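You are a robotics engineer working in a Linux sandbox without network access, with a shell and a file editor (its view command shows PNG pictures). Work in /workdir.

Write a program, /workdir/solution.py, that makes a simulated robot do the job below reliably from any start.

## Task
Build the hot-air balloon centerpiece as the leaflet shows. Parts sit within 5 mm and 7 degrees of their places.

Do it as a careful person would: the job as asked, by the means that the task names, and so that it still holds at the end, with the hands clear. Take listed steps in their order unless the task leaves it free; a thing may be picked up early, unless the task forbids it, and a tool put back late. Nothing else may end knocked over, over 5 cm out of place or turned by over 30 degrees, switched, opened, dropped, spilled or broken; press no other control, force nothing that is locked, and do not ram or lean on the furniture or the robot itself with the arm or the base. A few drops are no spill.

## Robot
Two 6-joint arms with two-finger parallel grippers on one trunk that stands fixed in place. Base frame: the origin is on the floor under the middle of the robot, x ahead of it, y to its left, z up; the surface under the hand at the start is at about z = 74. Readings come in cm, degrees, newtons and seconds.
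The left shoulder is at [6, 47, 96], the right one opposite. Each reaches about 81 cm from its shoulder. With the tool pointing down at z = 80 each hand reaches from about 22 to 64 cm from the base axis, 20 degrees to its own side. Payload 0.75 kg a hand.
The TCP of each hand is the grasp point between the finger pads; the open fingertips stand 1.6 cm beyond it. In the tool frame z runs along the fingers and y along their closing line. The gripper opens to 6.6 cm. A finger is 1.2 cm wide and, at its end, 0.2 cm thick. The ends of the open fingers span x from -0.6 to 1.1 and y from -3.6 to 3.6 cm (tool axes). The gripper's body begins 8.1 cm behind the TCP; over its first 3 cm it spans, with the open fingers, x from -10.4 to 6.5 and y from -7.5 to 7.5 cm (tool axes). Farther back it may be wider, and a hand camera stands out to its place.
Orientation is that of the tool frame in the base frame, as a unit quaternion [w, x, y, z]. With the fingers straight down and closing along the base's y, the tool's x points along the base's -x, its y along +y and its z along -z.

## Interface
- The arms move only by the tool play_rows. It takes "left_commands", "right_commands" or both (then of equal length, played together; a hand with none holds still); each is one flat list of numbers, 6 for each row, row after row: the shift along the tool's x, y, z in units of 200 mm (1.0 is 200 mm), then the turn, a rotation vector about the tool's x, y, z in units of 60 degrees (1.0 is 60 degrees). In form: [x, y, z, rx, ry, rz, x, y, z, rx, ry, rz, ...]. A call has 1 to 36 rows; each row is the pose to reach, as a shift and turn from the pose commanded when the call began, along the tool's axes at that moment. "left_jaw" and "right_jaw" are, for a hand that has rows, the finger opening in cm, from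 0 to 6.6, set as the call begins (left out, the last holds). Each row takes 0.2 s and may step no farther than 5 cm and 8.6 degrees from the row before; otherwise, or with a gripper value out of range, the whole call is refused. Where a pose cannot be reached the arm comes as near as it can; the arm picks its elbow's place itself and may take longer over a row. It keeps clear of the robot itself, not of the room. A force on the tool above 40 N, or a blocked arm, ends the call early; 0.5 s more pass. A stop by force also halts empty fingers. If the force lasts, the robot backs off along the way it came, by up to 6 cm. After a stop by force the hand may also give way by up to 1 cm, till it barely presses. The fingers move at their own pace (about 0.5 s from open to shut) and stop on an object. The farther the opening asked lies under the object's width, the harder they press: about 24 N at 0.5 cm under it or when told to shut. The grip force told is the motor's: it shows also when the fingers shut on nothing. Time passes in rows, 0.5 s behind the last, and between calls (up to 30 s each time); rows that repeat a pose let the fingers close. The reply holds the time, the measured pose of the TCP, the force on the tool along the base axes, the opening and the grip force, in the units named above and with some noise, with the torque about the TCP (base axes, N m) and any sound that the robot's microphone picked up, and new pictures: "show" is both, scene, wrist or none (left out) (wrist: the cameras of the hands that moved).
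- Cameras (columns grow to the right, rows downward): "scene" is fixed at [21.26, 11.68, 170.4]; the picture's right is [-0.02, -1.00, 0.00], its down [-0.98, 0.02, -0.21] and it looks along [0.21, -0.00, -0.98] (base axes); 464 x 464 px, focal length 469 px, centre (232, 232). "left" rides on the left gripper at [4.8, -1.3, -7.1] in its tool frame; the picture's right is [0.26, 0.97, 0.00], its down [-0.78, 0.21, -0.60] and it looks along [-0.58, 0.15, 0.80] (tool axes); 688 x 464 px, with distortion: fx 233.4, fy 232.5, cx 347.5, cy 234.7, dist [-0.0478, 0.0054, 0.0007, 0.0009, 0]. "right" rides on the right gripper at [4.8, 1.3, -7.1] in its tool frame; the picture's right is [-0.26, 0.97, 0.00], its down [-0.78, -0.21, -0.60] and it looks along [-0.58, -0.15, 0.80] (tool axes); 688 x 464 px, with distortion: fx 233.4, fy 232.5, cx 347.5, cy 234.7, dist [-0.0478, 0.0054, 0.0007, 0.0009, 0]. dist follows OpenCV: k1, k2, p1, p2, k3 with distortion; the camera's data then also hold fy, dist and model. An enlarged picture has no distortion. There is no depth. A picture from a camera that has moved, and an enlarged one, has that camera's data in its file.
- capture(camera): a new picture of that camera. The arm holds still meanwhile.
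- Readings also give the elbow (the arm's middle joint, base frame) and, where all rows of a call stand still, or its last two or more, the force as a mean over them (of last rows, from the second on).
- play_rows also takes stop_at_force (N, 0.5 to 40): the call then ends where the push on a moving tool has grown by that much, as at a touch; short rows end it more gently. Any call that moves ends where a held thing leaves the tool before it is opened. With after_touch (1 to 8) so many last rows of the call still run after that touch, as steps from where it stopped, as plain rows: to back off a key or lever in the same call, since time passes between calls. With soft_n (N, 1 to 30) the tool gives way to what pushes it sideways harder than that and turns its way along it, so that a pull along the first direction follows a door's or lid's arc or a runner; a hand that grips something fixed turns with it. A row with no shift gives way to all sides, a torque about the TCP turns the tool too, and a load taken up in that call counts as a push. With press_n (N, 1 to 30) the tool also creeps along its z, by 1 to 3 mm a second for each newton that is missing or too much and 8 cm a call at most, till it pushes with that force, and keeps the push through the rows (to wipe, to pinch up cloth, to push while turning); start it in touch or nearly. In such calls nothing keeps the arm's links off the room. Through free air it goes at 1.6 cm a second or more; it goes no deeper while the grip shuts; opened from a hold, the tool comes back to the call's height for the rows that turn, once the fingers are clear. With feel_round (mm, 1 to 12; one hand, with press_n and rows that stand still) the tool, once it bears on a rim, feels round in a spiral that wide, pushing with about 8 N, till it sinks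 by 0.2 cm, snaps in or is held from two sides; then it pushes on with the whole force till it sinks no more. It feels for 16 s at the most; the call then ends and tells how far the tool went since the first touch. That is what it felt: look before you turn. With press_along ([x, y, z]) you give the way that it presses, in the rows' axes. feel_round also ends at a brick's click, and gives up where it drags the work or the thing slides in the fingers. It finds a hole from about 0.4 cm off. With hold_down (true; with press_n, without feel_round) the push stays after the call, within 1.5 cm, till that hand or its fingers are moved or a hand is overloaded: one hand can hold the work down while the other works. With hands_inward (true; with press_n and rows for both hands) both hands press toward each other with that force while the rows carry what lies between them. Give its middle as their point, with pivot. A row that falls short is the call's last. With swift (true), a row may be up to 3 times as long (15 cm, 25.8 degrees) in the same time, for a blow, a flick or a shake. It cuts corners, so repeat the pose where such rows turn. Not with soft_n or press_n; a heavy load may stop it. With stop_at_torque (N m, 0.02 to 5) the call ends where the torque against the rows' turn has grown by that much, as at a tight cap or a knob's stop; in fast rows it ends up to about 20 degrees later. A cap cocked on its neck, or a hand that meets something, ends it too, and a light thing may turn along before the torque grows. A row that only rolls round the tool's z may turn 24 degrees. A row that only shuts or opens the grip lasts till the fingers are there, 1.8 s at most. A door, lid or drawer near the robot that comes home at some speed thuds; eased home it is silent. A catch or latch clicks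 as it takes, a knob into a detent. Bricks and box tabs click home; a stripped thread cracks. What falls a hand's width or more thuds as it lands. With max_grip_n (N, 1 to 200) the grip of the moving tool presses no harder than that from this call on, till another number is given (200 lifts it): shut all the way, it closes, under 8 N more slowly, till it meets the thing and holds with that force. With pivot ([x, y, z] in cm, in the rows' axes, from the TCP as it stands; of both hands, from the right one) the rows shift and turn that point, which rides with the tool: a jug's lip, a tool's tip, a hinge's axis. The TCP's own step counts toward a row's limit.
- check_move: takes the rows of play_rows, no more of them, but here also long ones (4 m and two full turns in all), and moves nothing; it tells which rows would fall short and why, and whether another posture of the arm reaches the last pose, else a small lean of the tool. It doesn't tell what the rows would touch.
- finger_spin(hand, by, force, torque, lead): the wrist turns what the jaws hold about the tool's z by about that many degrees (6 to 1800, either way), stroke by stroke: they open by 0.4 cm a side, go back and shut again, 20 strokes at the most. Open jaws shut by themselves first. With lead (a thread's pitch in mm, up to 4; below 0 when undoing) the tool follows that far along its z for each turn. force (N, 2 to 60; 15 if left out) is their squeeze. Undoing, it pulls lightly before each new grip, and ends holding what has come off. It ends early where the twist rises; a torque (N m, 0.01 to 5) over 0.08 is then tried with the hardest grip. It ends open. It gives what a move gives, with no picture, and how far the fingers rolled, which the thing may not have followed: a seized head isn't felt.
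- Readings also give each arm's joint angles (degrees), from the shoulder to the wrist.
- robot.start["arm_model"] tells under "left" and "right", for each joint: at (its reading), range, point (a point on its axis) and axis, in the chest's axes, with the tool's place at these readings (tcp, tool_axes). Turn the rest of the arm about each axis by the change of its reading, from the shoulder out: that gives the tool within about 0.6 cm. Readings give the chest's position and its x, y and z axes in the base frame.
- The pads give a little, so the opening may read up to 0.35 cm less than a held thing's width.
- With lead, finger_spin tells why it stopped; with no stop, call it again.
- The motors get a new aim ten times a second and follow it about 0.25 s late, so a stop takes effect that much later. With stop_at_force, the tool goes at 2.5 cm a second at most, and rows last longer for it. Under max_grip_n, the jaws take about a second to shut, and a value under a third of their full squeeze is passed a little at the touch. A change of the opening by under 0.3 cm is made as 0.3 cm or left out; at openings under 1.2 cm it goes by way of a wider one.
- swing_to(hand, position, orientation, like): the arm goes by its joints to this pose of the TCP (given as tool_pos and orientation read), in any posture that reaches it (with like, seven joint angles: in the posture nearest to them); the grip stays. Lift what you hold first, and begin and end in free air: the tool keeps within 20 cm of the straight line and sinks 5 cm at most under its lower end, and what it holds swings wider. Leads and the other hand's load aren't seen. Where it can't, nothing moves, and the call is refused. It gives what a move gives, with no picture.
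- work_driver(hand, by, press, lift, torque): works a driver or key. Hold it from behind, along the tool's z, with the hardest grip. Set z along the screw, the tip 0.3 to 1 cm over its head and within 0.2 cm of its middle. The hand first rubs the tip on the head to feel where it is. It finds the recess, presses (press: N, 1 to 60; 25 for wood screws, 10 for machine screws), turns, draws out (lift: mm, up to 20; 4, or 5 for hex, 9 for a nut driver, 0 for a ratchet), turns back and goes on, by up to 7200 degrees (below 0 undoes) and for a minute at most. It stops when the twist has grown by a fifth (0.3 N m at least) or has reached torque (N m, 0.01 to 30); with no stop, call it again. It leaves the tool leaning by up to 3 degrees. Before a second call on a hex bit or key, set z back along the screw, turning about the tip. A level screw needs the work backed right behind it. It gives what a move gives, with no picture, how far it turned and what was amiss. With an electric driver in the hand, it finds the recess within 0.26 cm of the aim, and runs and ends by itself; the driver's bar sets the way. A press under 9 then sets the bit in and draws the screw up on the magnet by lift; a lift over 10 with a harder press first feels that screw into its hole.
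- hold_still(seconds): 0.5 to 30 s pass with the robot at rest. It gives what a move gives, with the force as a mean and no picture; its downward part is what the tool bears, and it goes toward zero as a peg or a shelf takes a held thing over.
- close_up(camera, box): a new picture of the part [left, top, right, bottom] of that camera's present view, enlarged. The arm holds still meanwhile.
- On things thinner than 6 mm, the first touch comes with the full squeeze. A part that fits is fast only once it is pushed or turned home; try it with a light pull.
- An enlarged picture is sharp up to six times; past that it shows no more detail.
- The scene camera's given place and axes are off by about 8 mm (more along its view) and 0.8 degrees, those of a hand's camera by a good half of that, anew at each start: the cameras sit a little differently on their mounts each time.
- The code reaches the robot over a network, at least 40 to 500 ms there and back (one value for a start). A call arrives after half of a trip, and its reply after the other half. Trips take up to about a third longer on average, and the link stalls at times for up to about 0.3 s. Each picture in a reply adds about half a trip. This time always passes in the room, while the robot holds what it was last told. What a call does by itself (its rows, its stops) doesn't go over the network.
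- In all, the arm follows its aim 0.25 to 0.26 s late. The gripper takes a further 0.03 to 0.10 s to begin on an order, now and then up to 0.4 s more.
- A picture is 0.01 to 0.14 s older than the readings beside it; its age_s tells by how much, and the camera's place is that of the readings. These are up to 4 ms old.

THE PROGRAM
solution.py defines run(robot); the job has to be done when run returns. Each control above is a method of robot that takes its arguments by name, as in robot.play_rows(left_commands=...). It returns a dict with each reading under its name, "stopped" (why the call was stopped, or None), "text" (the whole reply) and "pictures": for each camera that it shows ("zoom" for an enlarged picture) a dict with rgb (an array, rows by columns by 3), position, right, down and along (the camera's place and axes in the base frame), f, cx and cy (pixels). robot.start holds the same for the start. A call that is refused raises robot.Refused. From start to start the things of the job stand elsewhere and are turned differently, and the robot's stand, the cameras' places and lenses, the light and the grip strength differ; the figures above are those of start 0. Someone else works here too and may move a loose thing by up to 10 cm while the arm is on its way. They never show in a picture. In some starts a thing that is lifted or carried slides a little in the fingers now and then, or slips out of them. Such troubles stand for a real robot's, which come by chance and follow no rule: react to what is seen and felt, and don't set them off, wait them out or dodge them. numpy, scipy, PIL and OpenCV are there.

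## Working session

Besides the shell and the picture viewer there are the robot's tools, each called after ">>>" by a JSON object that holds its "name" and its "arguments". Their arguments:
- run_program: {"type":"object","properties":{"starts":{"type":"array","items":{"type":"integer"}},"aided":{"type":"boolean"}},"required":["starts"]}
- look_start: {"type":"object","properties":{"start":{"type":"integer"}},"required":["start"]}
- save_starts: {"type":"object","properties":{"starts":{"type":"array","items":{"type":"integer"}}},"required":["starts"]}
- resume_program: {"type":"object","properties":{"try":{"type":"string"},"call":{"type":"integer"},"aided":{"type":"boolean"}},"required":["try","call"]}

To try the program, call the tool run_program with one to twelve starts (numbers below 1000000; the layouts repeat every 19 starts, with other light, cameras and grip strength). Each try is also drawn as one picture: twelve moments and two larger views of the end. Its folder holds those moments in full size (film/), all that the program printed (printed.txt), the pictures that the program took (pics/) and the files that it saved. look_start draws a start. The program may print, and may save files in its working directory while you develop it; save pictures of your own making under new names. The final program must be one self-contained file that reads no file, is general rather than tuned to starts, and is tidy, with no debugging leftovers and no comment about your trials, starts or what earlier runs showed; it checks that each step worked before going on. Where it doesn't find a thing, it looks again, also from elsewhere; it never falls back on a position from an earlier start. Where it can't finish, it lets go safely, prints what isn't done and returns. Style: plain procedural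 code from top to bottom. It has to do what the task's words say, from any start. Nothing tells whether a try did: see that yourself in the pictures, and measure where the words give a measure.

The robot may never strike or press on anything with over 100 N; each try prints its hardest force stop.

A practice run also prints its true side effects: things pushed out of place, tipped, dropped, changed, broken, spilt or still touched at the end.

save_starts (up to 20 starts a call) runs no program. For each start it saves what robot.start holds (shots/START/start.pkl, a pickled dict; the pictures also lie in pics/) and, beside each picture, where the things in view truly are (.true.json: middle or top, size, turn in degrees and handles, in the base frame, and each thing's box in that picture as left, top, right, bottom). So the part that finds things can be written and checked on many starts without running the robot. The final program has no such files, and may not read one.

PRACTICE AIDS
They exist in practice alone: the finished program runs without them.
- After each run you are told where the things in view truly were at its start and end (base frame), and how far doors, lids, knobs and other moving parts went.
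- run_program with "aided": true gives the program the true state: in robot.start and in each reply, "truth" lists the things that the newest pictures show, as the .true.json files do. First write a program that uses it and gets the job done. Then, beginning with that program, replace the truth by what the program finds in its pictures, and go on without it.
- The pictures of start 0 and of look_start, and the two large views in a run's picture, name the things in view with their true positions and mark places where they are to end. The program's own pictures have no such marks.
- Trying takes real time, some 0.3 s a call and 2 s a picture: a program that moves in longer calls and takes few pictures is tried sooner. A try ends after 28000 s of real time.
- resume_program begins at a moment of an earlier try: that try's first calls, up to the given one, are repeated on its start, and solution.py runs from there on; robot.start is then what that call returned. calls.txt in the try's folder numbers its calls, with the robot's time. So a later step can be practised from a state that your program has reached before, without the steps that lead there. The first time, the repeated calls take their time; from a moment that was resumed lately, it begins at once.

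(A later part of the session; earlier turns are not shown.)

```bash
cd /workdir; cat src/35_room.py src/50_parts.py
```

```text
# ---------------------------------------------------------------- keeping clear
# The arms are covered with balls (x, y, z, radius). A thing is covered with upright blocks
# (middle, half sizes, corner radius) in its own frame.

FINGER_BALLS = np.array([(0.3 + way * x, y, z, r) for way in (1, -1) for x, y, z, r in [
    (0.28, 0.15, 1.3, 0.28), (0.45, 0.33, 0.7, 0.38), (0.65, 0.55, -0.1, 0.52), (0.85, 0.85, -1.2, 0.75),
    (1.15, 1.25, -2.7, 1.05), (1.55, 1.7, -4.8, 1.45), (1.5, 1.8, -7.0, 1.6)]])
BODY_BALLS = np.array([(x, y, -9.8, 2.1) for x in (-1.3, 1.3) for y in (-6, -3, 0, 3, 6)] + [
    (4.9, -1.2, -8.0, 1.7), (4.9, 1.2, -8.0, 1.7), (-4.5, 0, -11, 2.9), (-8, -1.2, -11, 2.9), (-8, 1.2, -11, 2.9),
    (-6, 0, -14.5, 3.0), (-10, 0, -13.5, 3.3), (0, 0, -13.5, 4.0), (0, 0, -17, 4.0), (0, 0, -20.5, 4.0)])


def hand_balls(gap):
    finger = FINGER_BALLS + (0, gap / 2, 0, 0)
    return np.vstack([finger, finger * (1, -1, 1, 1), BODY_BALLS])


def surface(blocks):
    """Points all over some blocks."""
    a = np.arange(12) * np.pi / 6 + np.pi / 4
    return np.array([(*(block[:2] + np.sign(way) * (block[3:5] - block[6]) + way * block[6]), z)
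                     for block in blocks for way in np.c_[np.cos(a), np.sin(a)]
                     for z in block[2] + block[5] * np.linspace(-1, 1, int(block[5]) + 2)])


def outline(thing, T=None):
    return apply(thing["pose"] if T is None else T, thing["surface"])


def moved_balls(T, balls):
    return np.c_[apply(T, balls[:, :3]), balls[:, 3]]


def arm_balls(arm, q, gap, load=None):
    T, a = true_tool(arm, q), np.radians(q * arm["signs"])
    wrist = apply(T, (0, 0, -arm["links"][2]))
    elbow = arm["shoulder"] + about("z", a[0]) @ about("y", a[1] + arm["bend"])[:, 2] * arm["links"][0]
    links = np.vstack([np.linspace(wrist, elbow, 7)[1:], np.linspace(elbow, arm["shoulder"], 5)[1:-1]])
    own = hand_balls(gap) if load is None else np.vstack([hand_balls(gap), load])
    return np.vstack([moved_balls(T, own), np.c_[links, [4.5, 3.5, 3.5, 4.5, 6, 6, 5.5, 5.5, 5.5]]])


def distances(things, points):
    """How far points lie from the nearest of these things; below zero is inside."""
    least = np.full(points.shape[:-1], 99.0)
    for thing in things:
        blocks = thing["blocks"]
        out = np.abs(apply(inv(thing["pose"]), points)[..., None, :] - blocks[:, :3]) - blocks[:, 3:6]
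        flat = out[..., :2] + blocks[:, 6:]
        out = np.stack([norm(np.maximum(flat, 0)) + np.minimum(flat.max(-1), 0) - blocks[:, 6], out[..., 2]], -1)
        least = np.minimum(least, (norm(np.maximum(out, 0)) + np.minimum(out.max(-1), 0)).min(-1))
    return least


def known(job):
    return [thing for thing in job["things"].values() if thing["pose"] is not None]


def standing(job, *but):
    """The things that no hand holds."""
    skip = [arm["load"] for arm in job["arms"].values()] + list(but)
    return [thing for thing in known(job) if not any(thing is other for other in skip)]


def other_arm(job, arm):
    return job["arms"][SIDES[arm["side"] == SIDES[0]]]


def load_balls(arm):
    return np.insert(outline(arm["load"], arm["grip"]), 3, 0.2, axis=1) if arm["load"] else None


def claimed_balls(arm):
    """The balls of an arm where it is, and in the postures that it is about to take."""
    return np.vstack([arm_balls(arm, q, arm["gap"]) for q in [arm["q"]] + arm["ahead"]])


def room(job, arm, postures, gap=None, but=(), laden=True):
    """For each posture, how far the arm and its load keep from everything else."""
    load = load_balls(arm) if laden else None
    balls = np.array([arm_balls(arm, q, arm["gap"] if gap is None else gap, load) for q in postures])
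    least = (distances(standing(job, *but) + job["room"], balls[..., :3]) - balls[..., 3]).min(1)
    other = other_arm(job, arm)
    theirs = np.vstack([claimed_balls(other), arm_balls(other, other["q"], other["gap"], load_balls(other))])
    apart = (cdist(balls[..., :3].reshape(-1, 3), theirs[:, :3]) - theirs[:, 3]).min(1).reshape(len(balls), -1)
    return np.minimum(least, (apart - balls[..., 3]).min(1) - 1.5)


def in_sight(eye, points, balls, things):
    """Which of the points the eye sees past these balls and things."""
    rays, length = unit(points - eye), norm(points - eye)
    balls = balls[norm(balls[:, :3] - eye) > balls[:, 3] + 0.3]
    along = np.clip(rays @ (balls[:, :3] - eye).T, 0, length[:, None] - 0.3)
    free = (norm(eye + rays[:, None] * along[..., None] - balls[:, :3]) > balls[:, 3]).all(1)
    back = np.minimum(np.cumsum(np.linspace(0.3, 0.8, 36)), length[:, None])
    return free & (distances(things, points[:, None] - rays[:, None] * back[..., None]) > -0.03).all(1)


def all_balls(job):
    return np.vstack([arm_balls(arm, arm["q"], arm["gap"]) for arm in job["arms"].values()])


def in_steps(corners, size):
    """A way through joint space in steps of at most this many degrees, easing in and out of each leg."""
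    path = []
    for a, b in zip(corners, corners[1:]):
        count = int(np.abs((b - a) * (1, 1, 1, 0.6, 0.6, 0.4)).max() / size * 1.3) + 1
        along = np.arange(1, count + 1) / count
        path += [a + (b - a) * s for s in along - np.sin(2 * np.pi * along) / (8 * np.pi)]
    return path


def travel(job, arm, goal, **options):
    """Goes to a posture by the simplest way that keeps clear. Tells whether it got there."""
    start, gap = arm["q"], max(arm["gap"], options.get(arm["side"] + "_jaw", 0))
    ends = room(job, arm, [start, goal], gap)
    heights = (0, 3, 6, 10, 15, 21)
    far = norm((forward(arm, goal) - forward(arm, start))[:2, 3]) > 4
    rise, fall = (far * max(0, TABLE + 5.5 - arm_balls(arm, q, gap, load_balls(arm))[:, 2].min()) for q in (start, goal))
    ways = sorted(((up, down, back) for up in heights for down in heights for back in (0, 10, 20)),
                  key=lambda way: way[0] + way[1] + 1.5 * way[2])
    best = (-9.0, None)
    for up, down, back in ways:
        corners = [start, joints_for(arm, lifted(tool(arm), rise + up)),
                   joints_for(arm, lifted(true_tool(arm, goal), fall + down)), goal]
        if back:
            T = true_tool(arm, (corners[1] + corners[2]) / 2)
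            corners.insert(2, joints_for(arm, nudged(T, back * unit((arm["shoulder"] - T[:3, 3]) * (1, 1, 0)))))
        if min(ease(arm, q) for q in corners[1:-1]) < min(0, ease(arm, start) - 0.1):
            continue
        corners = [start] + [b for a, b in zip(corners, corners[1:-1]) if np.abs(b - a).max() > 0.1] + [goal]
        path = in_steps(corners, 2.0)
        places = np.array([forward(arm, q)[:3, 3] for q in path])
        wanted = np.min([ends[0] + 0.3 * norm(places - forward(arm, start)[:3, 3]) - 0.2, 2.0 + 0 * places[:, 0],
                         ends[1] + 0.3 * norm(places - places[-1]) - 0.2], 0)
        best = max(best, ((room(job, arm, path, gap) - wanted).min(), corners), key=lambda each: each[0])
        if best[0] >= 0:
            break
    if best[0] < -0.7:
        return False
    return not follow(job, arm, in_steps(best[1], 2.5 if arm["load"] else 4.0), **options)


def bearing(arm, place):
    return np.degrees(np.arctan2(place[1] - arm["shoulder"][1], place[0] - arm["shoulder"][0]))


def pointing(place, heading, slant=0.0, roll=0.0):
    """A frame whose z points down, slanted toward a heading, and whose x points away from that heading."""
    T = pose(place)
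    T[:3, :3] = about("z", np.radians(heading)) @ about("y", np.radians(180 - slant)) @ about("z", np.radians(roll))
    return T


def aim_camera(job, arm, points, heading, slant, distance, roll=0.0, but=()):
    """Brings a hand's camera to where it sees some points well, as near the asked viewpoint as can be."""
    middle, camera = (points.min(0) + points.max(0)) / 2, camera_on_tool(arm)
    options = sorted((abs(turn) / 30 + abs(lean) / 12 + (far - 1) * 4 + abs(spin) / 60 + aside / 60, turn, lean, far, spin, aside)
                     for turn in (0, 15, -15, 30, -30, 50, -50, 75, -75) for lean in (0, 10, -10, 22, 36)
                     for far in (1, 1.25, 1.6) for spin in (0, 30, -30, 60, -60, 90, -90, 180) for aside in (9, 20, 33))
    theirs, rated = claimed_balls(other_arm(job, arm)), []
    for cost, turn, lean, far, spin, aside in options:
        if len(rated) > 3 and cost > min(rated, key=lambda each: each[0])[0]:
            break
        T = pointing(middle, heading + turn, slant + lean, roll + spin) @ pose((0, 0, -distance * far), (0, aside, 0))
        T = T @ pose(-camera[:3, 3])
        q = joints_for(arm, T)
        if ease(arm, q) < 3 or room(job, arm, [q])[0] < 2.0:
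            continue
        local = apply(inv(T @ camera), points)
        framed = (np.abs(local[:, :2]) < local[:, 2:] * (1.2, 0.85)).all(1)
        seen = in_sight((T @ camera)[:3, 3], points, np.vstack([theirs, arm_balls(arm, q, arm["gap"])]), standing(job, *but))
        rated.append((cost + 10 * (1 - np.mean(framed & seen)) + abs(q[3]) / 90 + abs(q[5]) / 180, q))
    return any(travel(job, arm, q) for _, q in sorted(rated, key=lambda each: each[0])[:4])

# ---------------------------------------------------------------- the parts and their stands
# Each has its origin in the middle of its lower end. The basket's porch points along its -y.

CORNERS = np.array([(1, -1, 0), (-1, -1, 0), (1, 1, 0), (-1, 1, 0)])
STRAWS = ["straw 1", "straw 2", "straw 3", "straw 4"]
STOCK = {"board": ("sign stand", pose((2.8, 0, 0.7))), "star": ("sign stand", pose((-3.8, 0, 0.6))),
         **{name: ("straw stand", pose(corner * 2.6 + 0.6 * UP)) for name, corner in zip(STRAWS, CORNERS)}}
LOOSE = ("basket", "cup", "collar")

# The leaflet's steps: the part, its host, its pose on the host, and how deep it goes in.
STEPS = [("board", "basket", pose((0, -6.5, 0.5)), 1.1), ("cup", "basket", pose((0, 0, 2.2)), 1.8),
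         *[(name, "basket", pose(corner * 2.8 + UP), 3.0) for name, corner in zip(STRAWS, CORNERS)],
         ("collar", "basket", pose((0, 0, 9.7)), 0.9), ("balloon", "collar", pose((0, 0, 0.5)), 1.3),
         ("star", "balloon", pose((0, 0, 11.6)), 1.6)]

BASKET_EDGES = np.vstack(
    [rectangle((0, 0, 4), (4.1, 4.1), WOOD, (10, 10), 0.5), ring((0, 0, 4), 2.04, LIGHT, 28, -1),
     polygon([(-3, -5, 1.6), (-3, -7.8, 1.6), (3, -7.8, 1.6), (3, -5, 1.6)], WOOD, (6, 10, 6, 0)),
     rectangle((0, -6.5, 1.6), (1.12, 0.22), LIGHT, (6, 2), 0.08, -1)]
    + [ring(corner * 2.8 + 4 * UP, 0.52, LIGHT, 12, -1) for corner in CORNERS])
BASKET_SHAPE = {"pose": np.eye(4), "blocks": np.array([(0, 0, 2, 4.1, 4.1, 2, 0.4)])}
COLLAR_TOP = np.vstack([rectangle((0, 0, 1.8), (4, 4), LIGHT, (12, 12), 0.9), ring((0, 0, 1.8), 1.94, LIGHT, 28, -1)])
COLLAR_LOW = rectangle((0, 0, 0.9), (4, 4), ANY, (8, 8), 0.9)
BALLOON_HEIGHTS = np.array([1.3, 2, 3, 4, 5, 6, 7, 8, 9, 10, 10.6, 11.2, 11.5])
BALLOON_RADII = np.array([2.2, 2.3, 2.94, 3.53, 4.17, 4.61, 4.85, 4.78, 4.52, 3.93, 3.3, 2.3, 1.3])
KNOB_SHAPE = {"pose": np.eye(4), "blocks": np.array([(0, 0, 12.3, 1.2, 1.2, 1.0, 1.2)])}


def board_edges():
    angles = np.radians([0, 3, 6, 10, 15, 20, 25, 30, 35, 40, 45, 50, 55, 60, 65, 70, 75, 80, 84, 87, 90])
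    radii = np.array([2.7, 2.545, 2.445, 2.38, 2.39, 2.5, 2.68, 2.91, 3.07, 3.17, 3.18])
    quarter = np.r_[radii, radii[-2::-1]][:, None] * np.c_[np.cos(angles), 0 * angles, np.sin(angles)]
    half = np.vstack([[(0.93, 0, -3.7), (1.1, 0, -3.53), (1.1, 0, -2.7)], quarter[13:0:-1] * (1, 1, -1), quarter])
    counts = [0, 3, 0] + [1] * (len(half) - 4)
    return polygon(np.vstack([half, half[-2::-1] * (-1, 1, 1)]) + 3.7 * UP, -LIGHT, counts + counts[::-1] + [8])


def star_edges():
    """The star's outline, and the ribs across its thickness at the tips and notches."""
    a, radii = np.radians(90 + 36 * np.arange(10)), np.tile([1.905, 0.955], 5)
    corners = np.c_[radii * np.cos(a), 0 * a, 3.69 + radii * np.sin(a)]
    ribs = [line(corner - (0, 0.3, 0), corner + (0, 0.3, 0), ANY, 3) for corner in corners]
    return polygon(corners, YELLOW, [4] * 10), np.vstack(ribs)


def in_star(points):
    x, y, z = np.moveaxis(points - 3.69 * UP, -1, 0)
    a = np.abs(wrap(np.arctan2(x, z), 0.4 * np.pi))
    return (np.abs(y) < 0.345) & (np.hypot(x, z) * (np.cos(a) + 2.017 * np.sin(a)) < 1.87)


def balloon_seams():
    """The seams between the red and white stripes, and the paper's outward direction at each point."""
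    heights = np.r_[np.linspace(1.6, 10, 15), np.linspace(10.3, 11.35, 5)]
    below, above = (np.interp(heights + d, BALLOON_HEIGHTS, BALLOON_RADII) for d in (-0.1, 0.1))
    radii, flare = (below + above)[:, None] / 2, (above - below)[:, None] / 0.2
    ways = [about("z", np.radians(30 + 30 * k))[:, 0] for k in range(12)]
    seams = [edge_rows(way * radii + heights[:, None] * UP, -(-1) ** k * unit(way * flare + UP), RED)
             for k, way in enumerate(ways)]
    return np.vstack(seams), np.vstack([unit(way - flare * UP) for way in ways])


BOARD_EDGES, (STAR_EDGES, STAR_RIBS), (SEAMS, SEAM_NORMALS) = board_edges(), star_edges(), balloon_seams()


def basket_model(eye):
    return only(BASKET_EDGES, in_sight(eye, BASKET_EDGES[:, :3], np.zeros((0, 4)), [BASKET_SHAPE]))


def cup_model(eye):
    heights, rim = np.linspace(0.3, 3.1, 8), ring((0, 0, 3.4), 2.19, YELLOW, 32)
    near = facing(eye, rim) > 0.25
    return np.vstack([only(rim, ~near), only(ring((0, 0, 3.4), 2.12, -YELLOW, 32), near),
                      only(ring((0, 0, 2.86), 2.01, -YELLOW, 32), 0.5 * ~near),
                      flanks(eye, heights, 1.7 + 0.14 * heights, YELLOW),
                      only(low_rim(eye, ring((0, 0, 0), 1.7, ANY, 30), 0.14), 0.3)])


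def collar_model(eye):
    return np.vstack([top_rim(eye, COLLAR_TOP), only(low_rim(eye, COLLAR_LOW), 0.5)])


def straw_model(eye):
    return np.vstack([flanks(eye, np.linspace(0.2, 9.4, 24), 0.5, ANY), low_rim(eye, ring((0, 0, 0), 0.5, ANY, 24)),
                      only(ring((0, 0, 9.6), 0.43, ANY, 20), eye[2] > 11)])


def board_model(eye):
    return plate(eye, BOARD_EDGES, 0.2)


def star_model(eye):
    peg = np.vstack([flanks(eye, np.linspace(0.4, 2, 8), 0.3, ANY), low_rim(eye, ring((0, 0, 0.03), 0.17, ANY, 8))])
    edges = np.vstack([plate(eye, STAR_EDGES, 0.35), only(STAR_RIBS, 0.6), only(peg, abs(unit(eye)[2]) < 0.9)])
    rays = edges[:, None, :3] + unit(eye - edges[:, None, :3]) * np.linspace(0.1, 4, 32)[:, None]
    return only(edges, ~in_star(rays).any(1))


def balloon_model(eye):
    seams = only(SEAMS, (unit(eye - SEAMS[:, :3]) * SEAM_NORMALS).sum(1) > 0.3)
    seams = only(seams, in_sight(eye, SEAMS[:, :3], np.zeros((0, 4)), [KNOB_SHAPE]))
    rim, steep = ring((0, 0, 13.15), 1.09, ANY, 28), unit(eye - 13.2 * UP)[2]
    knob = np.vstack([only(rim, facing(eye, rim) * steep < 0), flanks(eye, np.linspace(12, 12.9, 4), 1.09, ANY),
                      only(ring((0, 0, 13.14), 0.32, LIGHT, 16, -1), steep > 0.75)])
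    neck = np.vstack([flanks(eye, np.linspace(0.4, 1.0, 4), 1.9, ANY), low_rim(eye, ring((0, 0, 0), 1.7, ANY, 32))])
    return np.vstack([seams, only(knob, steep > -0.3), only(neck, unit(eye)[2] < 0.55)])


def stand_model(half, height, parts):
    """The model of a stand with the parts that it holds, each a model and its pose on the stand."""
    rim = rectangle((0, 0, height), half, WOOD, [int(6 + 3 * size) for size in half], 0.4)

    def model(eye):
        edges = np.vstack([rim] + [placed(part(apply(inv(T), eye)), T) for part, T in parts])
        return only(edges, np.where(edges[:, 2] == height, 1, 0.5 * (edges[:, 2] > height + 0.2)))
    return model


def grips(point, turns, pitches, width, opening, short=0.0):
    """Ways to grip a thing: the tool's frame, the width between the fingers, and their opening before.
    The fingertips meet at a point, or short of it, and close along the thing's y turned about its z."""
    return [(pose(turn=(0, 0, turn)) @ pose(point, (0, 180 - pitch * way, 0)) @ pose(turn=(0, 0, flip))
             @ pose((-0.3, 0, -1.55 - short)), width, opening)
            for turn in turns for pitch in pitches for way in (1, -1)[:1 + bool(pitch)] for flip in (0, 180)]


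# What is known of each kind of thing:
#   model, slack        its edges, and by how many cm the thing may differ from them
#   blocks              the room that it takes
#   period, flip        the turn about its z, and any other move, after which it looks the same
#   tint, shade, spot   its red and blue against green, and whether it is lighter than the table, on a ring that
#                       has an inner radius and no longer on one that has an outer radius, both at some height
#   span                how far from such a spot its origin may be
#   perch, rest         how high above the table it stands at the start, and how it is laid on the table
#   grips, force, soft  how it is gripped and how hard, and its own width there if it gives way
#   lean, leans         how far it leans as it enters its host, and toward which bearings it may lean
#   sweep, dip          how far aside of the opening it begins, and how far its lower edge then hangs down
#   watched             whether the other hand's camera helps to put it in
#   doubt               how far off it may be when it is the host
USUAL = dict(slack=0.0, flip=None, shade=0, span=1.2, perch=0.0, rest=np.eye(4), force=20, soft=0,
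             lean=0, leans=(0,), sweep=0, dip=0, watched=True, doubt=(0.3, 0.3, 0.15, 0.4, 0.4, 1.5))
KINDS = {
    "basket": dict(
        model=basket_model, blocks=[(0, 0, 2, 4.1, 4.1, 2, 0.4), (0, -5.95, 0.8, 3, 1.85, 0.8, 0.1)], period=360,
        tint=(0.33, -0.53), spot=(3.0, 6.5, 4), force=30,
        grips=grips((0, 3.07, 2.7), (0, 90, 180, 270), (0, 12, 24), 2.05, 4.0)),
    "board": dict(
        model=board_model, blocks=[(0, 0, 3.7, 2.6, 0.2, 2.7, 0), (0, 0, 0.5, 1.1, 0.2, 0.5, 0)], period=360,
        flip=pose(turn=(0, 0, 180)), tint=(0, 0), spot=(1.9, 4.0, 0), rest=pose((0, 3.2, 0.2), (90, 0, 0)),
        grips=grips((0, 0, 3.95), (0,), (0, 15, 30, 45), 0.3, 2.2) + grips((0, 0, 5.2), (90,), (50, 62, 75), 4.9, 6.6, 0.15),
        lean=18, leans=(50, 130, 230, 310), sweep=0.42, dip=0.24),
    "cup": dict(
        model=cup_model, slack=0.07, blocks=[(0, 0, 2.5, 2.2, 2.2, 0.9, 2.2), (0, 0, 0.8, 1.9, 1.9, 0.8, 1.9)],
        period=20, tint=(0.03, -0.07), shade=1, spot=(1.0, 3.0, 3.2), force=10, watched=False,
        grips=grips((0, 0, 2.4), (0,), (0, 15, 30, 45), 4.2, 6.6) + grips((0, 0, 2.6), (0,), (60,), 4.2, 6.6)),
    "straw": dict(
        model=straw_model, blocks=[(0, 0, 4.8, 0.5, 0.5, 4.8, 0.5)], period=20, flip=pose((0, 0, 9.6), (0, 180, 0)),
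        tint=(-0.6, 0.7), spot=(0.3, 2.0, 0), rest=pose((-4.8, 0, 0.5), (0, 90, 0)),
        grips=grips((0, 0, 7.55), (0,), (0, 15, 30, 45), 0.9, 2.6) + grips((0, 0, 7.55), (0,), (60,), 0.9, 2.6, -0.1),
        lean=18, leans=range(0, 360, 30), sweep=0.3, dip=0.15),
    "collar": dict(
        model=collar_model, blocks=[(0, 0, 1.35, 4, 4, 0.45, 0.9)], period=90, tint=(0.03, -0.07), shade=1,
        spot=(3.0, 6.0, 1.8), grips=grips((0, 2.97, 0.6), (0,), (0, 15, 30, 45), 2.05, 4.0), force=25,
        doubt=(0.3, 0.3, 0.2, 1, 1, 2)),
    "balloon": dict(
        model=balloon_model, slack=0.05, period=60, tint=(1.15, -0.13), spot=(3.0, 7.0, 10), span=2.8, perch=0.7,
        blocks=[(0, 0, z, r, r, half, r) for z, r, half in [
            (0.65, 1.9, 0.65), (2.15, 2.6, 0.85), (4, 3.9, 1), (7.5, 4.9, 2.5), (10.4, 3.7, 0.4), (11.1, 2.6, 0.3),
            (12.3, 1.1, 0.9)]],
        grips=grips((0, 0, 11.85), (0, 20, 40), (0, 15, 30), 1.8, 4.2) + grips((0, 0, 12.2), (0, 20, 40), (50,), 1.8, 4.2),
        force=6, soft=2.2, lean=8, leans=range(0, 360, 30), sweep=0.3, dip=0.24, doubt=(0.3, 0.3, 0.3, 1.5, 1.5, 3)),
    "star": dict(
        model=star_model, blocks=[(0, 0, 3.9, 1.8, 0.35, 1.7, 0), (0, 0, 1.1, 0.3, 0.3, 1.1, 0.3)], period=180,
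        tint=(0.3, -1.2), spot=(0.6, 2.6, 0), rest=pose((0, 2.8, 0.35), (90, 0, 0)),
        grips=grips((0, 0, 3.35), (0,), (0, 15, 30, 45), 0.62, 2.4) + grips((0, 0, 2.7), (90,), (60, 75), 2.1, 4.4)),
    "straw stand": dict(
        model=stand_model((4.5, 4.5), 2.7, [(straw_model, STOCK[name][1]) for name in STRAWS]),
        blocks=[(0, 0, 1.35, 4.5, 4.5, 1.35, 0.3)], period=90, tint=(0.22, -0.28), spot=(3.4, 7.0, 2.7), span=2.5),
    "sign stand": dict(
        model=stand_model((6.5, 2.0), 1.7, [(board_model, STOCK["board"][1]), (star_model, STOCK["star"][1])]),
        blocks=[(0, 0, 0.85, 6.5, 2.0, 0.85, 0.3)], period=360, tint=(0.22, -0.28), spot=(1.3, 7.0, 1.7), span=4.5),
    "balloon stand": dict(blocks=[(0, 0, 0.3, 4.9, 4.9, 1, 4.9)]),
}


def make_thing(name):
    kind = "straw" if name in STRAWS else name
    host, seat = STOCK.get(name, (None, None))
    blocks = np.array(KINDS[kind]["blocks"], float)
    return {**USUAL, **KINDS[kind], "name": name, "kind": kind, "blocks": blocks, "surface": surface(blocks),
            "pose": None, "host": host, "seat": seat, "series": None, "from above": None}
```

```bash
cd /workdir; cat src/40_see.py src/42_edges.py src/60_cal.py
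```

```text
# ---------------------------------------------------------------- pictures

def camera_pose(picture):
    u, _, v = np.linalg.svd(np.array([picture["right"], picture["down"], picture["along"]], float).T)
    T = pose(picture["position"])
    T[:3, :3] = u @ v
    return T


def make_view(job, picture, arm):
    view = {"rgb": picture["rgb"].astype(np.float32) + 10, "f": picture["f"], "blurred": {}, "drift": np.zeros(6),
            "centre": np.array([picture["cx"], picture["cy"]]) - 0.5, "pose": camera_pose(picture)}
    if arm:
        view["q"] = arm["q"] = backward(arm, view["pose"] @ inv(arm["camera"]))
        view["pose"] = tool(arm) @ camera_on_tool(arm)
    else:
        view["pose"] = nudged(view["pose"], job["scene error"])
    view["balls"] = all_balls(job)
    return view


def zoom(job, arm, points, margin=1.0):
    """An enlarged picture round some points, from a hand's camera or (arm None) the scene's."""
    name = arm["side"] if arm else "scene"
    lens = job["lenses"][name]
    camera = tool(arm) @ camera_on_tool(arm) if arm else camera_pose(lens)
    local = apply(inv(camera), np.reshape(points, (-1, 3)))
    depth = np.maximum(local[:, 2:], 2.0)
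    flat = np.clip(local[:, :2] / depth, -1.6, 1.6)
    k1, k2 = lens.get("dist", (0, 0))[:2]
    square = (flat ** 2).sum(1, keepdims=True)
    pixels = flat * (1 + k1 * square + k2 * square ** 2) * lens["f"] + (lens["cx"], lens["cy"])
    pad = margin * lens["f"] / depth
    size = np.array(lens["rgb"].shape[1::-1])
    low, high = np.clip((pixels - pad).min(0), 0, size), np.clip((pixels + pad).max(0), 0, size)
    half = np.clip(((high - low) / size).max(), 1 / 6, 1) * size / 2
    middle = np.clip((low + high) / 2, half, size - half)
    box = [int(round(v)) for v in np.r_[middle - half, middle + half]]
    return make_view(job, job["robot"].close_up(camera=name, box=box)["pictures"]["zoom"], arm)


def project(view, points):
    local = (points - view["pose"][:3, 3]) @ view["pose"][:3, :3]
    return local[..., :2] / np.maximum(local[..., 2:], 0.1) * view["f"] + view["centre"]


def sight(view, pixels):
    """The directions in which the camera sees these pixels."""
    flat = (np.asarray(pixels, float) - view["centre"]) / view["f"]
    return unit(np.concatenate([flat, np.ones_like(flat[..., :1])], -1) @ view["pose"][:3, :3].T)


def on_level(view, pixels, height):
    rays, eye = sight(view, pixels), view["pose"][:3, 3]
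    return eye + rays * (height - eye[2]) / np.minimum(rays[..., 2:], -1e-3)


def pixels_per_cm(view, place):
    return view["f"] / max(3.0, (place - view["pose"][:3, 3]) @ view["pose"][:3, 2])


def blurred(view, sigma):
    key = round(sigma, 1)
    if key not in view["blurred"]:
        view["blurred"][key] = cv2.GaussianBlur(view["rgb"], (0, 0), key)
    return view["blurred"][key]


def sample(image, pixels):
    pixels = np.clip(pixels, -9999, 9999).astype(np.float32)
    return cv2.remap(image, pixels[..., 0], pixels[..., 1], cv2.INTER_LINEAR, borderMode=cv2.BORDER_REPLICATE)


def tint_of(logarithms):
    return logarithms[..., ::2] - logarithms[..., 1:2]


def in_picture(view, pixels):
    return ((pixels > 3) & (pixels < np.array(view["rgb"].shape[1::-1]) - 8)).all(-1)


# ---------------------------------------------------------------- edge models
# A model is a function of the eye's place in the thing's own frame. It gives a row for each point on
# an edge: its place, its tangent, the colour that fades across it (from the left of the tangent to
# its right, as seen), and how surely it shows.

LIGHT = np.array([1, 1, 1]) / 3
WOOD = np.array([1.3, -0.8, 0.0])
YELLOW = np.array([0.5, 0.4, -0.9])
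RED = np.array([0.9, -0.6, -0.3])
ANY = np.zeros(3)


def edge_rows(points, tangents, colour):
    return np.hstack([points, tangents, np.tile([*colour, 1], (len(points), 1))])


def only(edges, showing):
    return np.c_[edges[:, :9], edges[:, 9] * showing]


def line(a, b, colour, count):
    a, b = np.array(a, float), np.array(b, float)
    along = (np.arange(count)[:, None] + 0.5) / count
    return edge_rows(a + (b - a) * along, np.tile(unit(b - a), (count, 1)), colour)


def polygon(corners, colour, counts):
    return np.vstack([line(a, b, colour, n) for a, b, n in zip(corners, np.roll(corners, -1, 0), counts) if n])


def rectangle(centre, half, colour, counts, corner, way=1):
    x, y = half
    ends = [(corner - x, -y), (x - corner, -y), (x, corner - y), (x, y - corner),
            (x - corner, y), (corner - x, y), (-x, y - corner), (-x, corner - y)]
    edges = polygon(np.c_[ends, np.zeros(8)] + centre, colour, [counts[0], 0, counts[1], 0] * 2)
    edges[:, 3:6] *= way
    return edges


def ring(centre, radius, colour, count, way=1):
    a = (np.arange(count) + 0.5) * 2 * np.pi / count
    return edge_rows(np.array(centre) + radius * np.c_[np.cos(a), np.sin(a), 0 * a],
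                     way * np.c_[-np.sin(a), np.cos(a), 0 * a], colour)


def facing(eye, edges, flare=0.0):
    """How squarely the wall under or over some level edges faces the eye."""
    return (unit(np.cross(edges[:, 3:6], UP) - flare * UP) * unit(eye - edges[:, :3])).sum(1)


def top_rim(eye, edges):
    """The upper rim of a wall. From below, only its near side shows."""
    above = eye[2] > edges[0, 2]
    return edges if above else only(edges, facing(eye, edges) > 0)


def low_rim(eye, edges, flare=0.0):
    """The lower rim of a wall, as far as it stands out against what lies behind."""
    above = eye[2] > edges[0, 2]
    return only(edges, facing(eye, edges, flare) * (1 if above else -1) > 0.03)


def flanks(eye, heights, radii, colour):
    """The two sides of an upright round thing with these radii, as the eye sees them."""
    radii = radii + 0 * heights
    flare = np.gradient(radii, heights)
    cosine = (radii + flare * (eye[2] - heights)) / max(norm(eye[:2]), 1e-3)
    sides = []
    for way in (1, -1):
        a = np.arctan2(eye[1], eye[0]) + way * np.arccos(np.clip(cosine, -0.99, 0.99))
        outward = np.c_[np.cos(a), np.sin(a), 0 * a]
        side = edge_rows(outward * radii[:, None] + heights[:, None] * UP,
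                         way * unit(outward * flare[:, None] + UP), colour)
        sides.append(only(side, np.abs(cosine) < 0.9))
    return np.vstack(sides)


def plate(eye, edges, half):
    """The outline and the creases of an upright plate, cut to edges that lie in the plane y = 0."""
    side = 1 if eye[1] > 0 else -1
    turned_to = ((eye - edges[:, :3]) * np.cross(edges[:, 3:6], (0, -1, 0))).sum(1) > 0
    rim, crease = edges.copy(), only(edges, 0.3 * turned_to)
    rim[:, 1] = np.where(turned_to, -side, side) * half
    rim[:, 3:6] *= -side
    crease[:, 1], crease[:, 6:9] = side * half, ANY
    return np.vstack([rim, crease])


def placed(edges, T):
    return np.hstack([apply(T, edges[:, :3]), edges[:, 3:6] @ T[:3, :3].T, edges[:, 6:]])


def edges_in(view, thing, T):
    """The edges of a thing at a pose that are turned to a camera, in the thing's own frame."""
    edges = thing["model"](apply(inv(T), view["pose"][:3, 3]))
    return edges[edges[:, 9] > 0]


def edge_pixels(view, edges):
    pixels = project(view, edges[:, :3])
    along = unit(project(view, edges[:, :3] + 0.01 * edges[:, 3:6]) - pixels)
    return pixels, along, np.c_[-along[:, 1], along[:, 0]]


def fading(change, colours):
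    """How much of its colour each edge loses across it; an edge of ANY colour takes any change."""
    return np.where(colours.any(-1), (change * colours).sum(-1), norm(change) * 0.55)


def match_edges(view, edges, reach):
    """Seeks each edge within reach pixels. Gives how far off it lies, its normal and how clear it is."""
    pixels, along, normal = edge_pixels(view, edges)
    scale = max(1.0, reach / 8)
    offsets = np.arange(-reach - 2 * scale, reach + 2.01 * scale, scale / 2)
    across = pixels[:, None] + normal[:, None] * offsets[:, None]
    image = blurred(view, 0.6 * scale)
    profile = sum(sample(image, across + along[:, None] * aside * scale) for aside in (-1.5, 0, 1.5))
    profile /= profile.mean(1, keepdims=True)
    drop, offsets = fading(profile[:, :-4] - profile[:, 4:], edges[:, None, 6:9]), offsets[2:-2]
    peak = (drop[:, 1:-1] >= drop[:, :-2]) & (drop[:, 1:-1] > drop[:, 2:])
    merit = peak * np.clip(drop[:, 1:-1], 0, 0.35) * np.exp(-0.75 * (offsets[1:-1] / reach) ** 2)
    best, rows = merit.argmax(1) + 1, np.arange(len(edges))
    a, b, c = drop[rows, best - 1], drop[rows, best], drop[rows, best + 1]
    offset = offsets[best] + np.clip(0.5 * (a - c) / np.minimum(a - 2 * b + c, -1e-6), -1, 1) * scale / 2
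    return offset, normal, np.clip((b - 0.04) / 0.12, 0, 1) * (merit.max(1) > 0) * in_picture(view, pixels)


def square_grid(span, count):
    return np.array([(x, y, 0) for x in np.linspace(-span, span, count) for y in np.linspace(-span, span, count)])


def edge_merits(view, thing, T, shifts, blur, most=999):
    """How well the edges of a thing lie on a picture blurred by some cm, for each shift from T."""
    sigma = round(max(1.0, blur * pixels_per_cm(view, T[:3, 3])) * 2) / 2
    if ("slope", sigma) not in view["blurred"]:
        image = np.log(blurred(view, sigma))
        view["blurred"]["slope", sigma] = np.dstack([cv2.Sobel(image, -1, 1, 0), cv2.Sobel(image, -1, 0, 1)]) * sigma
    edges = edges_in(view, thing, T)
    edges = placed(edges[::1 + len(edges) // most], T)
    normal, pixels = edge_pixels(view, edges)[2], project(view, edges[None, :, :3] + shifts[:, None])
    seen = in_picture(view, pixels)
    index = np.rint(pixels * seen[..., None]).astype(int)
    slope = view["blurred"]["slope", sigma][index[..., 1], index[..., 0]]
    drop = fading(-slope[..., :3] * normal[:, :1] - slope[..., 3:] * normal[:, 1:], edges[:, 6:9])
    return (np.clip(drop, -0.5, 1) * seen) @ edges[:, 9] / edges[:, 9].sum()


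def search(view, thing, T, span, turns=(0,), count=25):
    """The pose, shifted and turned on the level from T, that lays a thing's edges best on a picture."""
    shifts = square_grid(span, count)
    merits = np.array([edge_merits(view, thing, turned(T, turn), shifts, 1.2 * span / (count - 1)) for turn in turns])
    turn, shift = np.unravel_index(merits.argmax(), merits.shape)
    return nudged(turned(T, turns[turn]), shifts[shift])


# ---------------------------------------------------------------- fitting things to pictures
# A body is a thing whose pose is known to within a spread: three shifts and three turns in the axes
# of some frame, and how far it is squashed along that frame's y. A view may drift by a spread, too.

def body(thing, spread, frame=None, squash=0.0):
    frame = pose(thing["pose"][:3, 3]) if frame is None else frame
    return {"thing": thing, "pose": thing["pose"], "frame": frame, "squash": squash,
            "spread": np.r_[spread, 0.04 * bool(squash)] + 1e-4}


def body_pose(each, x, squashed=False):
    T = each["frame"] @ pose(x[:3], x[3:6]) @ inv(each["frame"]) @ each["pose"]
    if squashed:
        across = T[:3, :3].T @ each["frame"][:3, 1]
        T[:3, :3] = T[:3, :3] @ (np.eye(3) + (x[6] - each["squash"]) * np.outer(across, across))
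    return T


def visible_edges(job, view, each):
    """The edges of a body that lie in a picture and that nothing hides."""
    edges = edges_in(view, each["thing"], each["pose"])
    points = apply(each["pose"], edges[:, :3])
    name = each["thing"]["name"]
    others = [other for other in known(job) if name not in (other["name"], "stand" in name and other["host"])]
    free = in_picture(view, project(view, points)) & in_sight(view["pose"][:3, 3], points, view["balls"], others)
    return edges[free], edges[free, 9].sum() / edges[:, 9].sum()


def adjust(views, bodies, pairs, x, spread, capture):
    """Moves the bodies and views, from x on, till the edges of each pair of them lie on the pictures."""
    for part in (1, 0.5, 0.25, 0.12, 0):
        rows = []
        for v, b, own in pairs:
            at, column = x[7 * b:][:7], 7 * len(bodies) + 6 * v
            view = dict(views[v], pose=nudged(views[v]["pose"], x[column:][:6]))
            T, frame = body_pose(bodies[b], at, True), bodies[b]["frame"]
            edges = placed(own, T)
            points, eye, axes = edges[:, :3], view["pose"][:3, 3], view["pose"][:3, :3]
            magnified = pixels_per_cm(view, points.mean(0))
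            reach = int(np.clip(part * min(capture * magnified, 32), 3, 32))
            offset, normal, clear = match_edges(view, edges, reach)
            local = (points - eye) @ axes
            pull = view["f"] / local[:, 2:] * np.c_[normal, -(normal * local[:, :2]).sum(1) / local[:, 2]] @ axes.T
            J = np.zeros((len(points), len(x)))
            J[:, 7 * b:7 * b + 7] = np.c_[pull @ frame[:3, :3],
                                          np.radians(np.cross(points - frame[:3, 3], pull)) @ frame[:3, :3],
                                          (pull @ frame[:3, 1]) * ((points - T[:3, 3]) @ frame[:3, 1])]
            J[:, column:column + 6] = -np.c_[pull, np.radians(np.cross(points - eye, pull))]
            slack = max(1.3, bodies[b]["thing"]["slack"] * magnified)
            rows.append(np.c_[np.tile([b, reach, slack], (len(own), 1)), own[:, 9], clear, offset, J * spread])
        rows = np.vstack(rows)
        (owner, reach, slack, shows, clear, offset), J = rows[:, :6].T, rows[:, 6:]
        step = np.zeros(len(x))
        for tightness in (2, 3, 4, 5, 5):
            scale = np.maximum(reach / tightness, slack / 2)
            weight = shows * clear / (1 + ((J @ step - offset) / scale) ** 2) ** 2 / np.maximum(scale, 1) ** 2 / 2
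            knowledge = J.T @ (J * weight[:, None])
            step = np.linalg.solve(knowledge + np.eye(len(x)), J.T @ (weight * offset) - x / spread)
        x = x + step * spread
    good = (np.abs(J @ step - offset) < slack) & (clear > 0.3)
    shares = np.array([shows[good & (owner == b)].sum() / max(shows[owner == b].sum(), 8) for b in range(len(bodies))])
    return x, shares, knowledge / np.outer(spread, spread)


def fit(job, views, bodies, tries=1, capture=0.4):
    """Fits bodies to views from several first guesses. Notes in each body its pose, the part of its
    edges that is in view, and the share of those that was found."""
    spread = np.concatenate([each["spread"] for each in bodies] + [view["drift"] + 1e-4 for view in views])
    chance, best = np.random.default_rng(0), (-99.0, np.zeros(len(spread)), np.zeros(len(bodies)), None)
    for attempt in range(tries + 1):
        x, pairs = best[1].copy(), []
        for b, each in enumerate(bodies):
            if attempt in (0, tries):
                seen = [visible_edges(job, view, dict(each, pose=body_pose(each, x[7 * b:]))) for view in views]
                each["edges"], each["in view"] = [edges for edges, _ in seen], max(part for _, part in seen)
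            elif best[2][b] < 0.85:
                scatter = np.minimum(each["spread"][:6], [capture] * 3 + [20] * 3) * chance.choice([0.5, 1, 1.5])
                x[7 * b:7 * b + 6] = chance.normal(size=6) * scatter
            pairs += [(v, b, edges) for v, edges in enumerate(each["edges"]) if len(edges) > 3]
        if pairs and (attempt in (0, tries) or best[2].min() < 0.85):
            x, shares, knowledge = adjust(views, bodies, pairs, x, spread, capture * (attempt < tries))
            merit = shares.sum() - 0.002 * ((x / spread) ** 2).sum()
            if merit > best[0] or attempt == tries:
                best = (merit, x, shares, knowledge)
    _, x, shares, knowledge = best
    for b, each in enumerate(bodies):
        each.update(found=body_pose(each, x[7 * b:]), share=shares[b], x=x[7 * b:7 * b + 7])
        if knowledge is not None:
            each["knowledge"] = knowledge[7 * b:7 * b + 6, 7 * b:7 * b + 6]
    for v, view in enumerate(views):
        view["found"] = nudged(view["pose"], x[7 * len(bodies) + 6 * v:][:6])
    return bodies[0]


# ---------------------------------------------------------------- finding the arms' errors
# A fix is a hand camera's sighting of a thing that stands level at a known height. The fixes of one
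# series show a thing at one and the same place.

ERROR_SPREAD = np.array([1.0, 0.6, 0.6, 3, 3, 3, 3, 3, 2, 0.35, 0.35, 0.45, 0.45, 0.45, 0.45])


def expected_errors(arm):
    """What is known of an arm's errors beforehand: their sizes, and that they hardly shift the fingertips."""
    place = arm["shoulder"] * (0, 0.3, 0) + (40, 0, TABLE + 10)
    q = backward(arm, pointing(place, bearing(arm, place)))
    J = slopes(lambda errors: true_tool(arm, q, errors)[:3, 3], np.zeros(15), [0.01] * 15)[1]
    return np.diag(ERROR_SPREAD ** -2) + J.T @ J / 0.6 ** 2


def add_fix(job, arm, view, sighting, series):
    noise = np.linalg.inv(sighting["knowledge"] + 1e-4 * np.eye(6)) + np.diag([0.05] * 3 + [0.12] * 3) ** 2
    noise[:3, :3] += np.eye(3) * sighting["thing"]["slack"] ** 2
    job["fixes"].append({"arm": arm, "q": view["q"], "seen": inv(view["pose"]) @ sighting["found"], "series": series,
                         "weight": np.linalg.inv(np.linalg.cholesky(noise)), "trust": 1.0})


def seen_pose(fix, errors):
    return true_tool(fix["arm"], fix["q"], errors) @ camera_on_tool(fix["arm"], errors) @ fix["seen"]


def calibrate(job):
    """Finds the errors of both arms under which all fixes agree."""
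    arms = list(job["arms"].values())
    series = list({id(fix["series"]): fix["series"] for fix in job["fixes"]}.values())
    column = {id(each): 15 * k for k, each in enumerate(arms)} | {id(each): 30 + 3 * k for k, each in enumerate(series)}
    size = 30 + 3 * len(series)
    for turn in range(3):
        A = np.eye(size) * 1e-3
        A[:15, :15], A[15:30, 15:30] = (expected_errors(arm) for arm in arms)
        b = A @ np.r_[arms[0]["errors"], arms[1]["errors"], np.zeros(size - 30)]
        for fix in job["fixes"]:
            thing, errors = fix["series"]["pose"], fix["arm"]["errors"]
            if np.abs(errors - fix.get("at", 99)).max() > 0.3:
                fix["at"], fix["slopes"] = errors, slopes(lambda e: step_to(thing, seen_pose(fix, e)), errors, [0.01] * 15)[1]
            J, k = np.zeros((6, size)), column[id(fix["arm"])]
            J[:, k:k + 15] = fix["slopes"]
            J[[0, 1, 5], column[id(fix["series"])] + np.arange(3)] = -1
            miss, J = fix["weight"] @ step_to(thing, seen_pose(fix, errors)), fix["weight"] @ J
            if turn:
                fix["trust"] = 1 / (1 + miss @ miss / 30)
            A += fix["trust"] * J.T @ J
            b += fix["trust"] * J.T @ miss
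        step = -np.linalg.solve(A, b)
        for arm in arms:
            arm["errors"] = arm["errors"] + step[column[id(arm)]:][:15]
        for each in series:
            x, y, yaw = step[column[id(each)]:][:3]
            each["pose"] = nudged(each["pose"], [x, y, 0, 0, 0, yaw])
```

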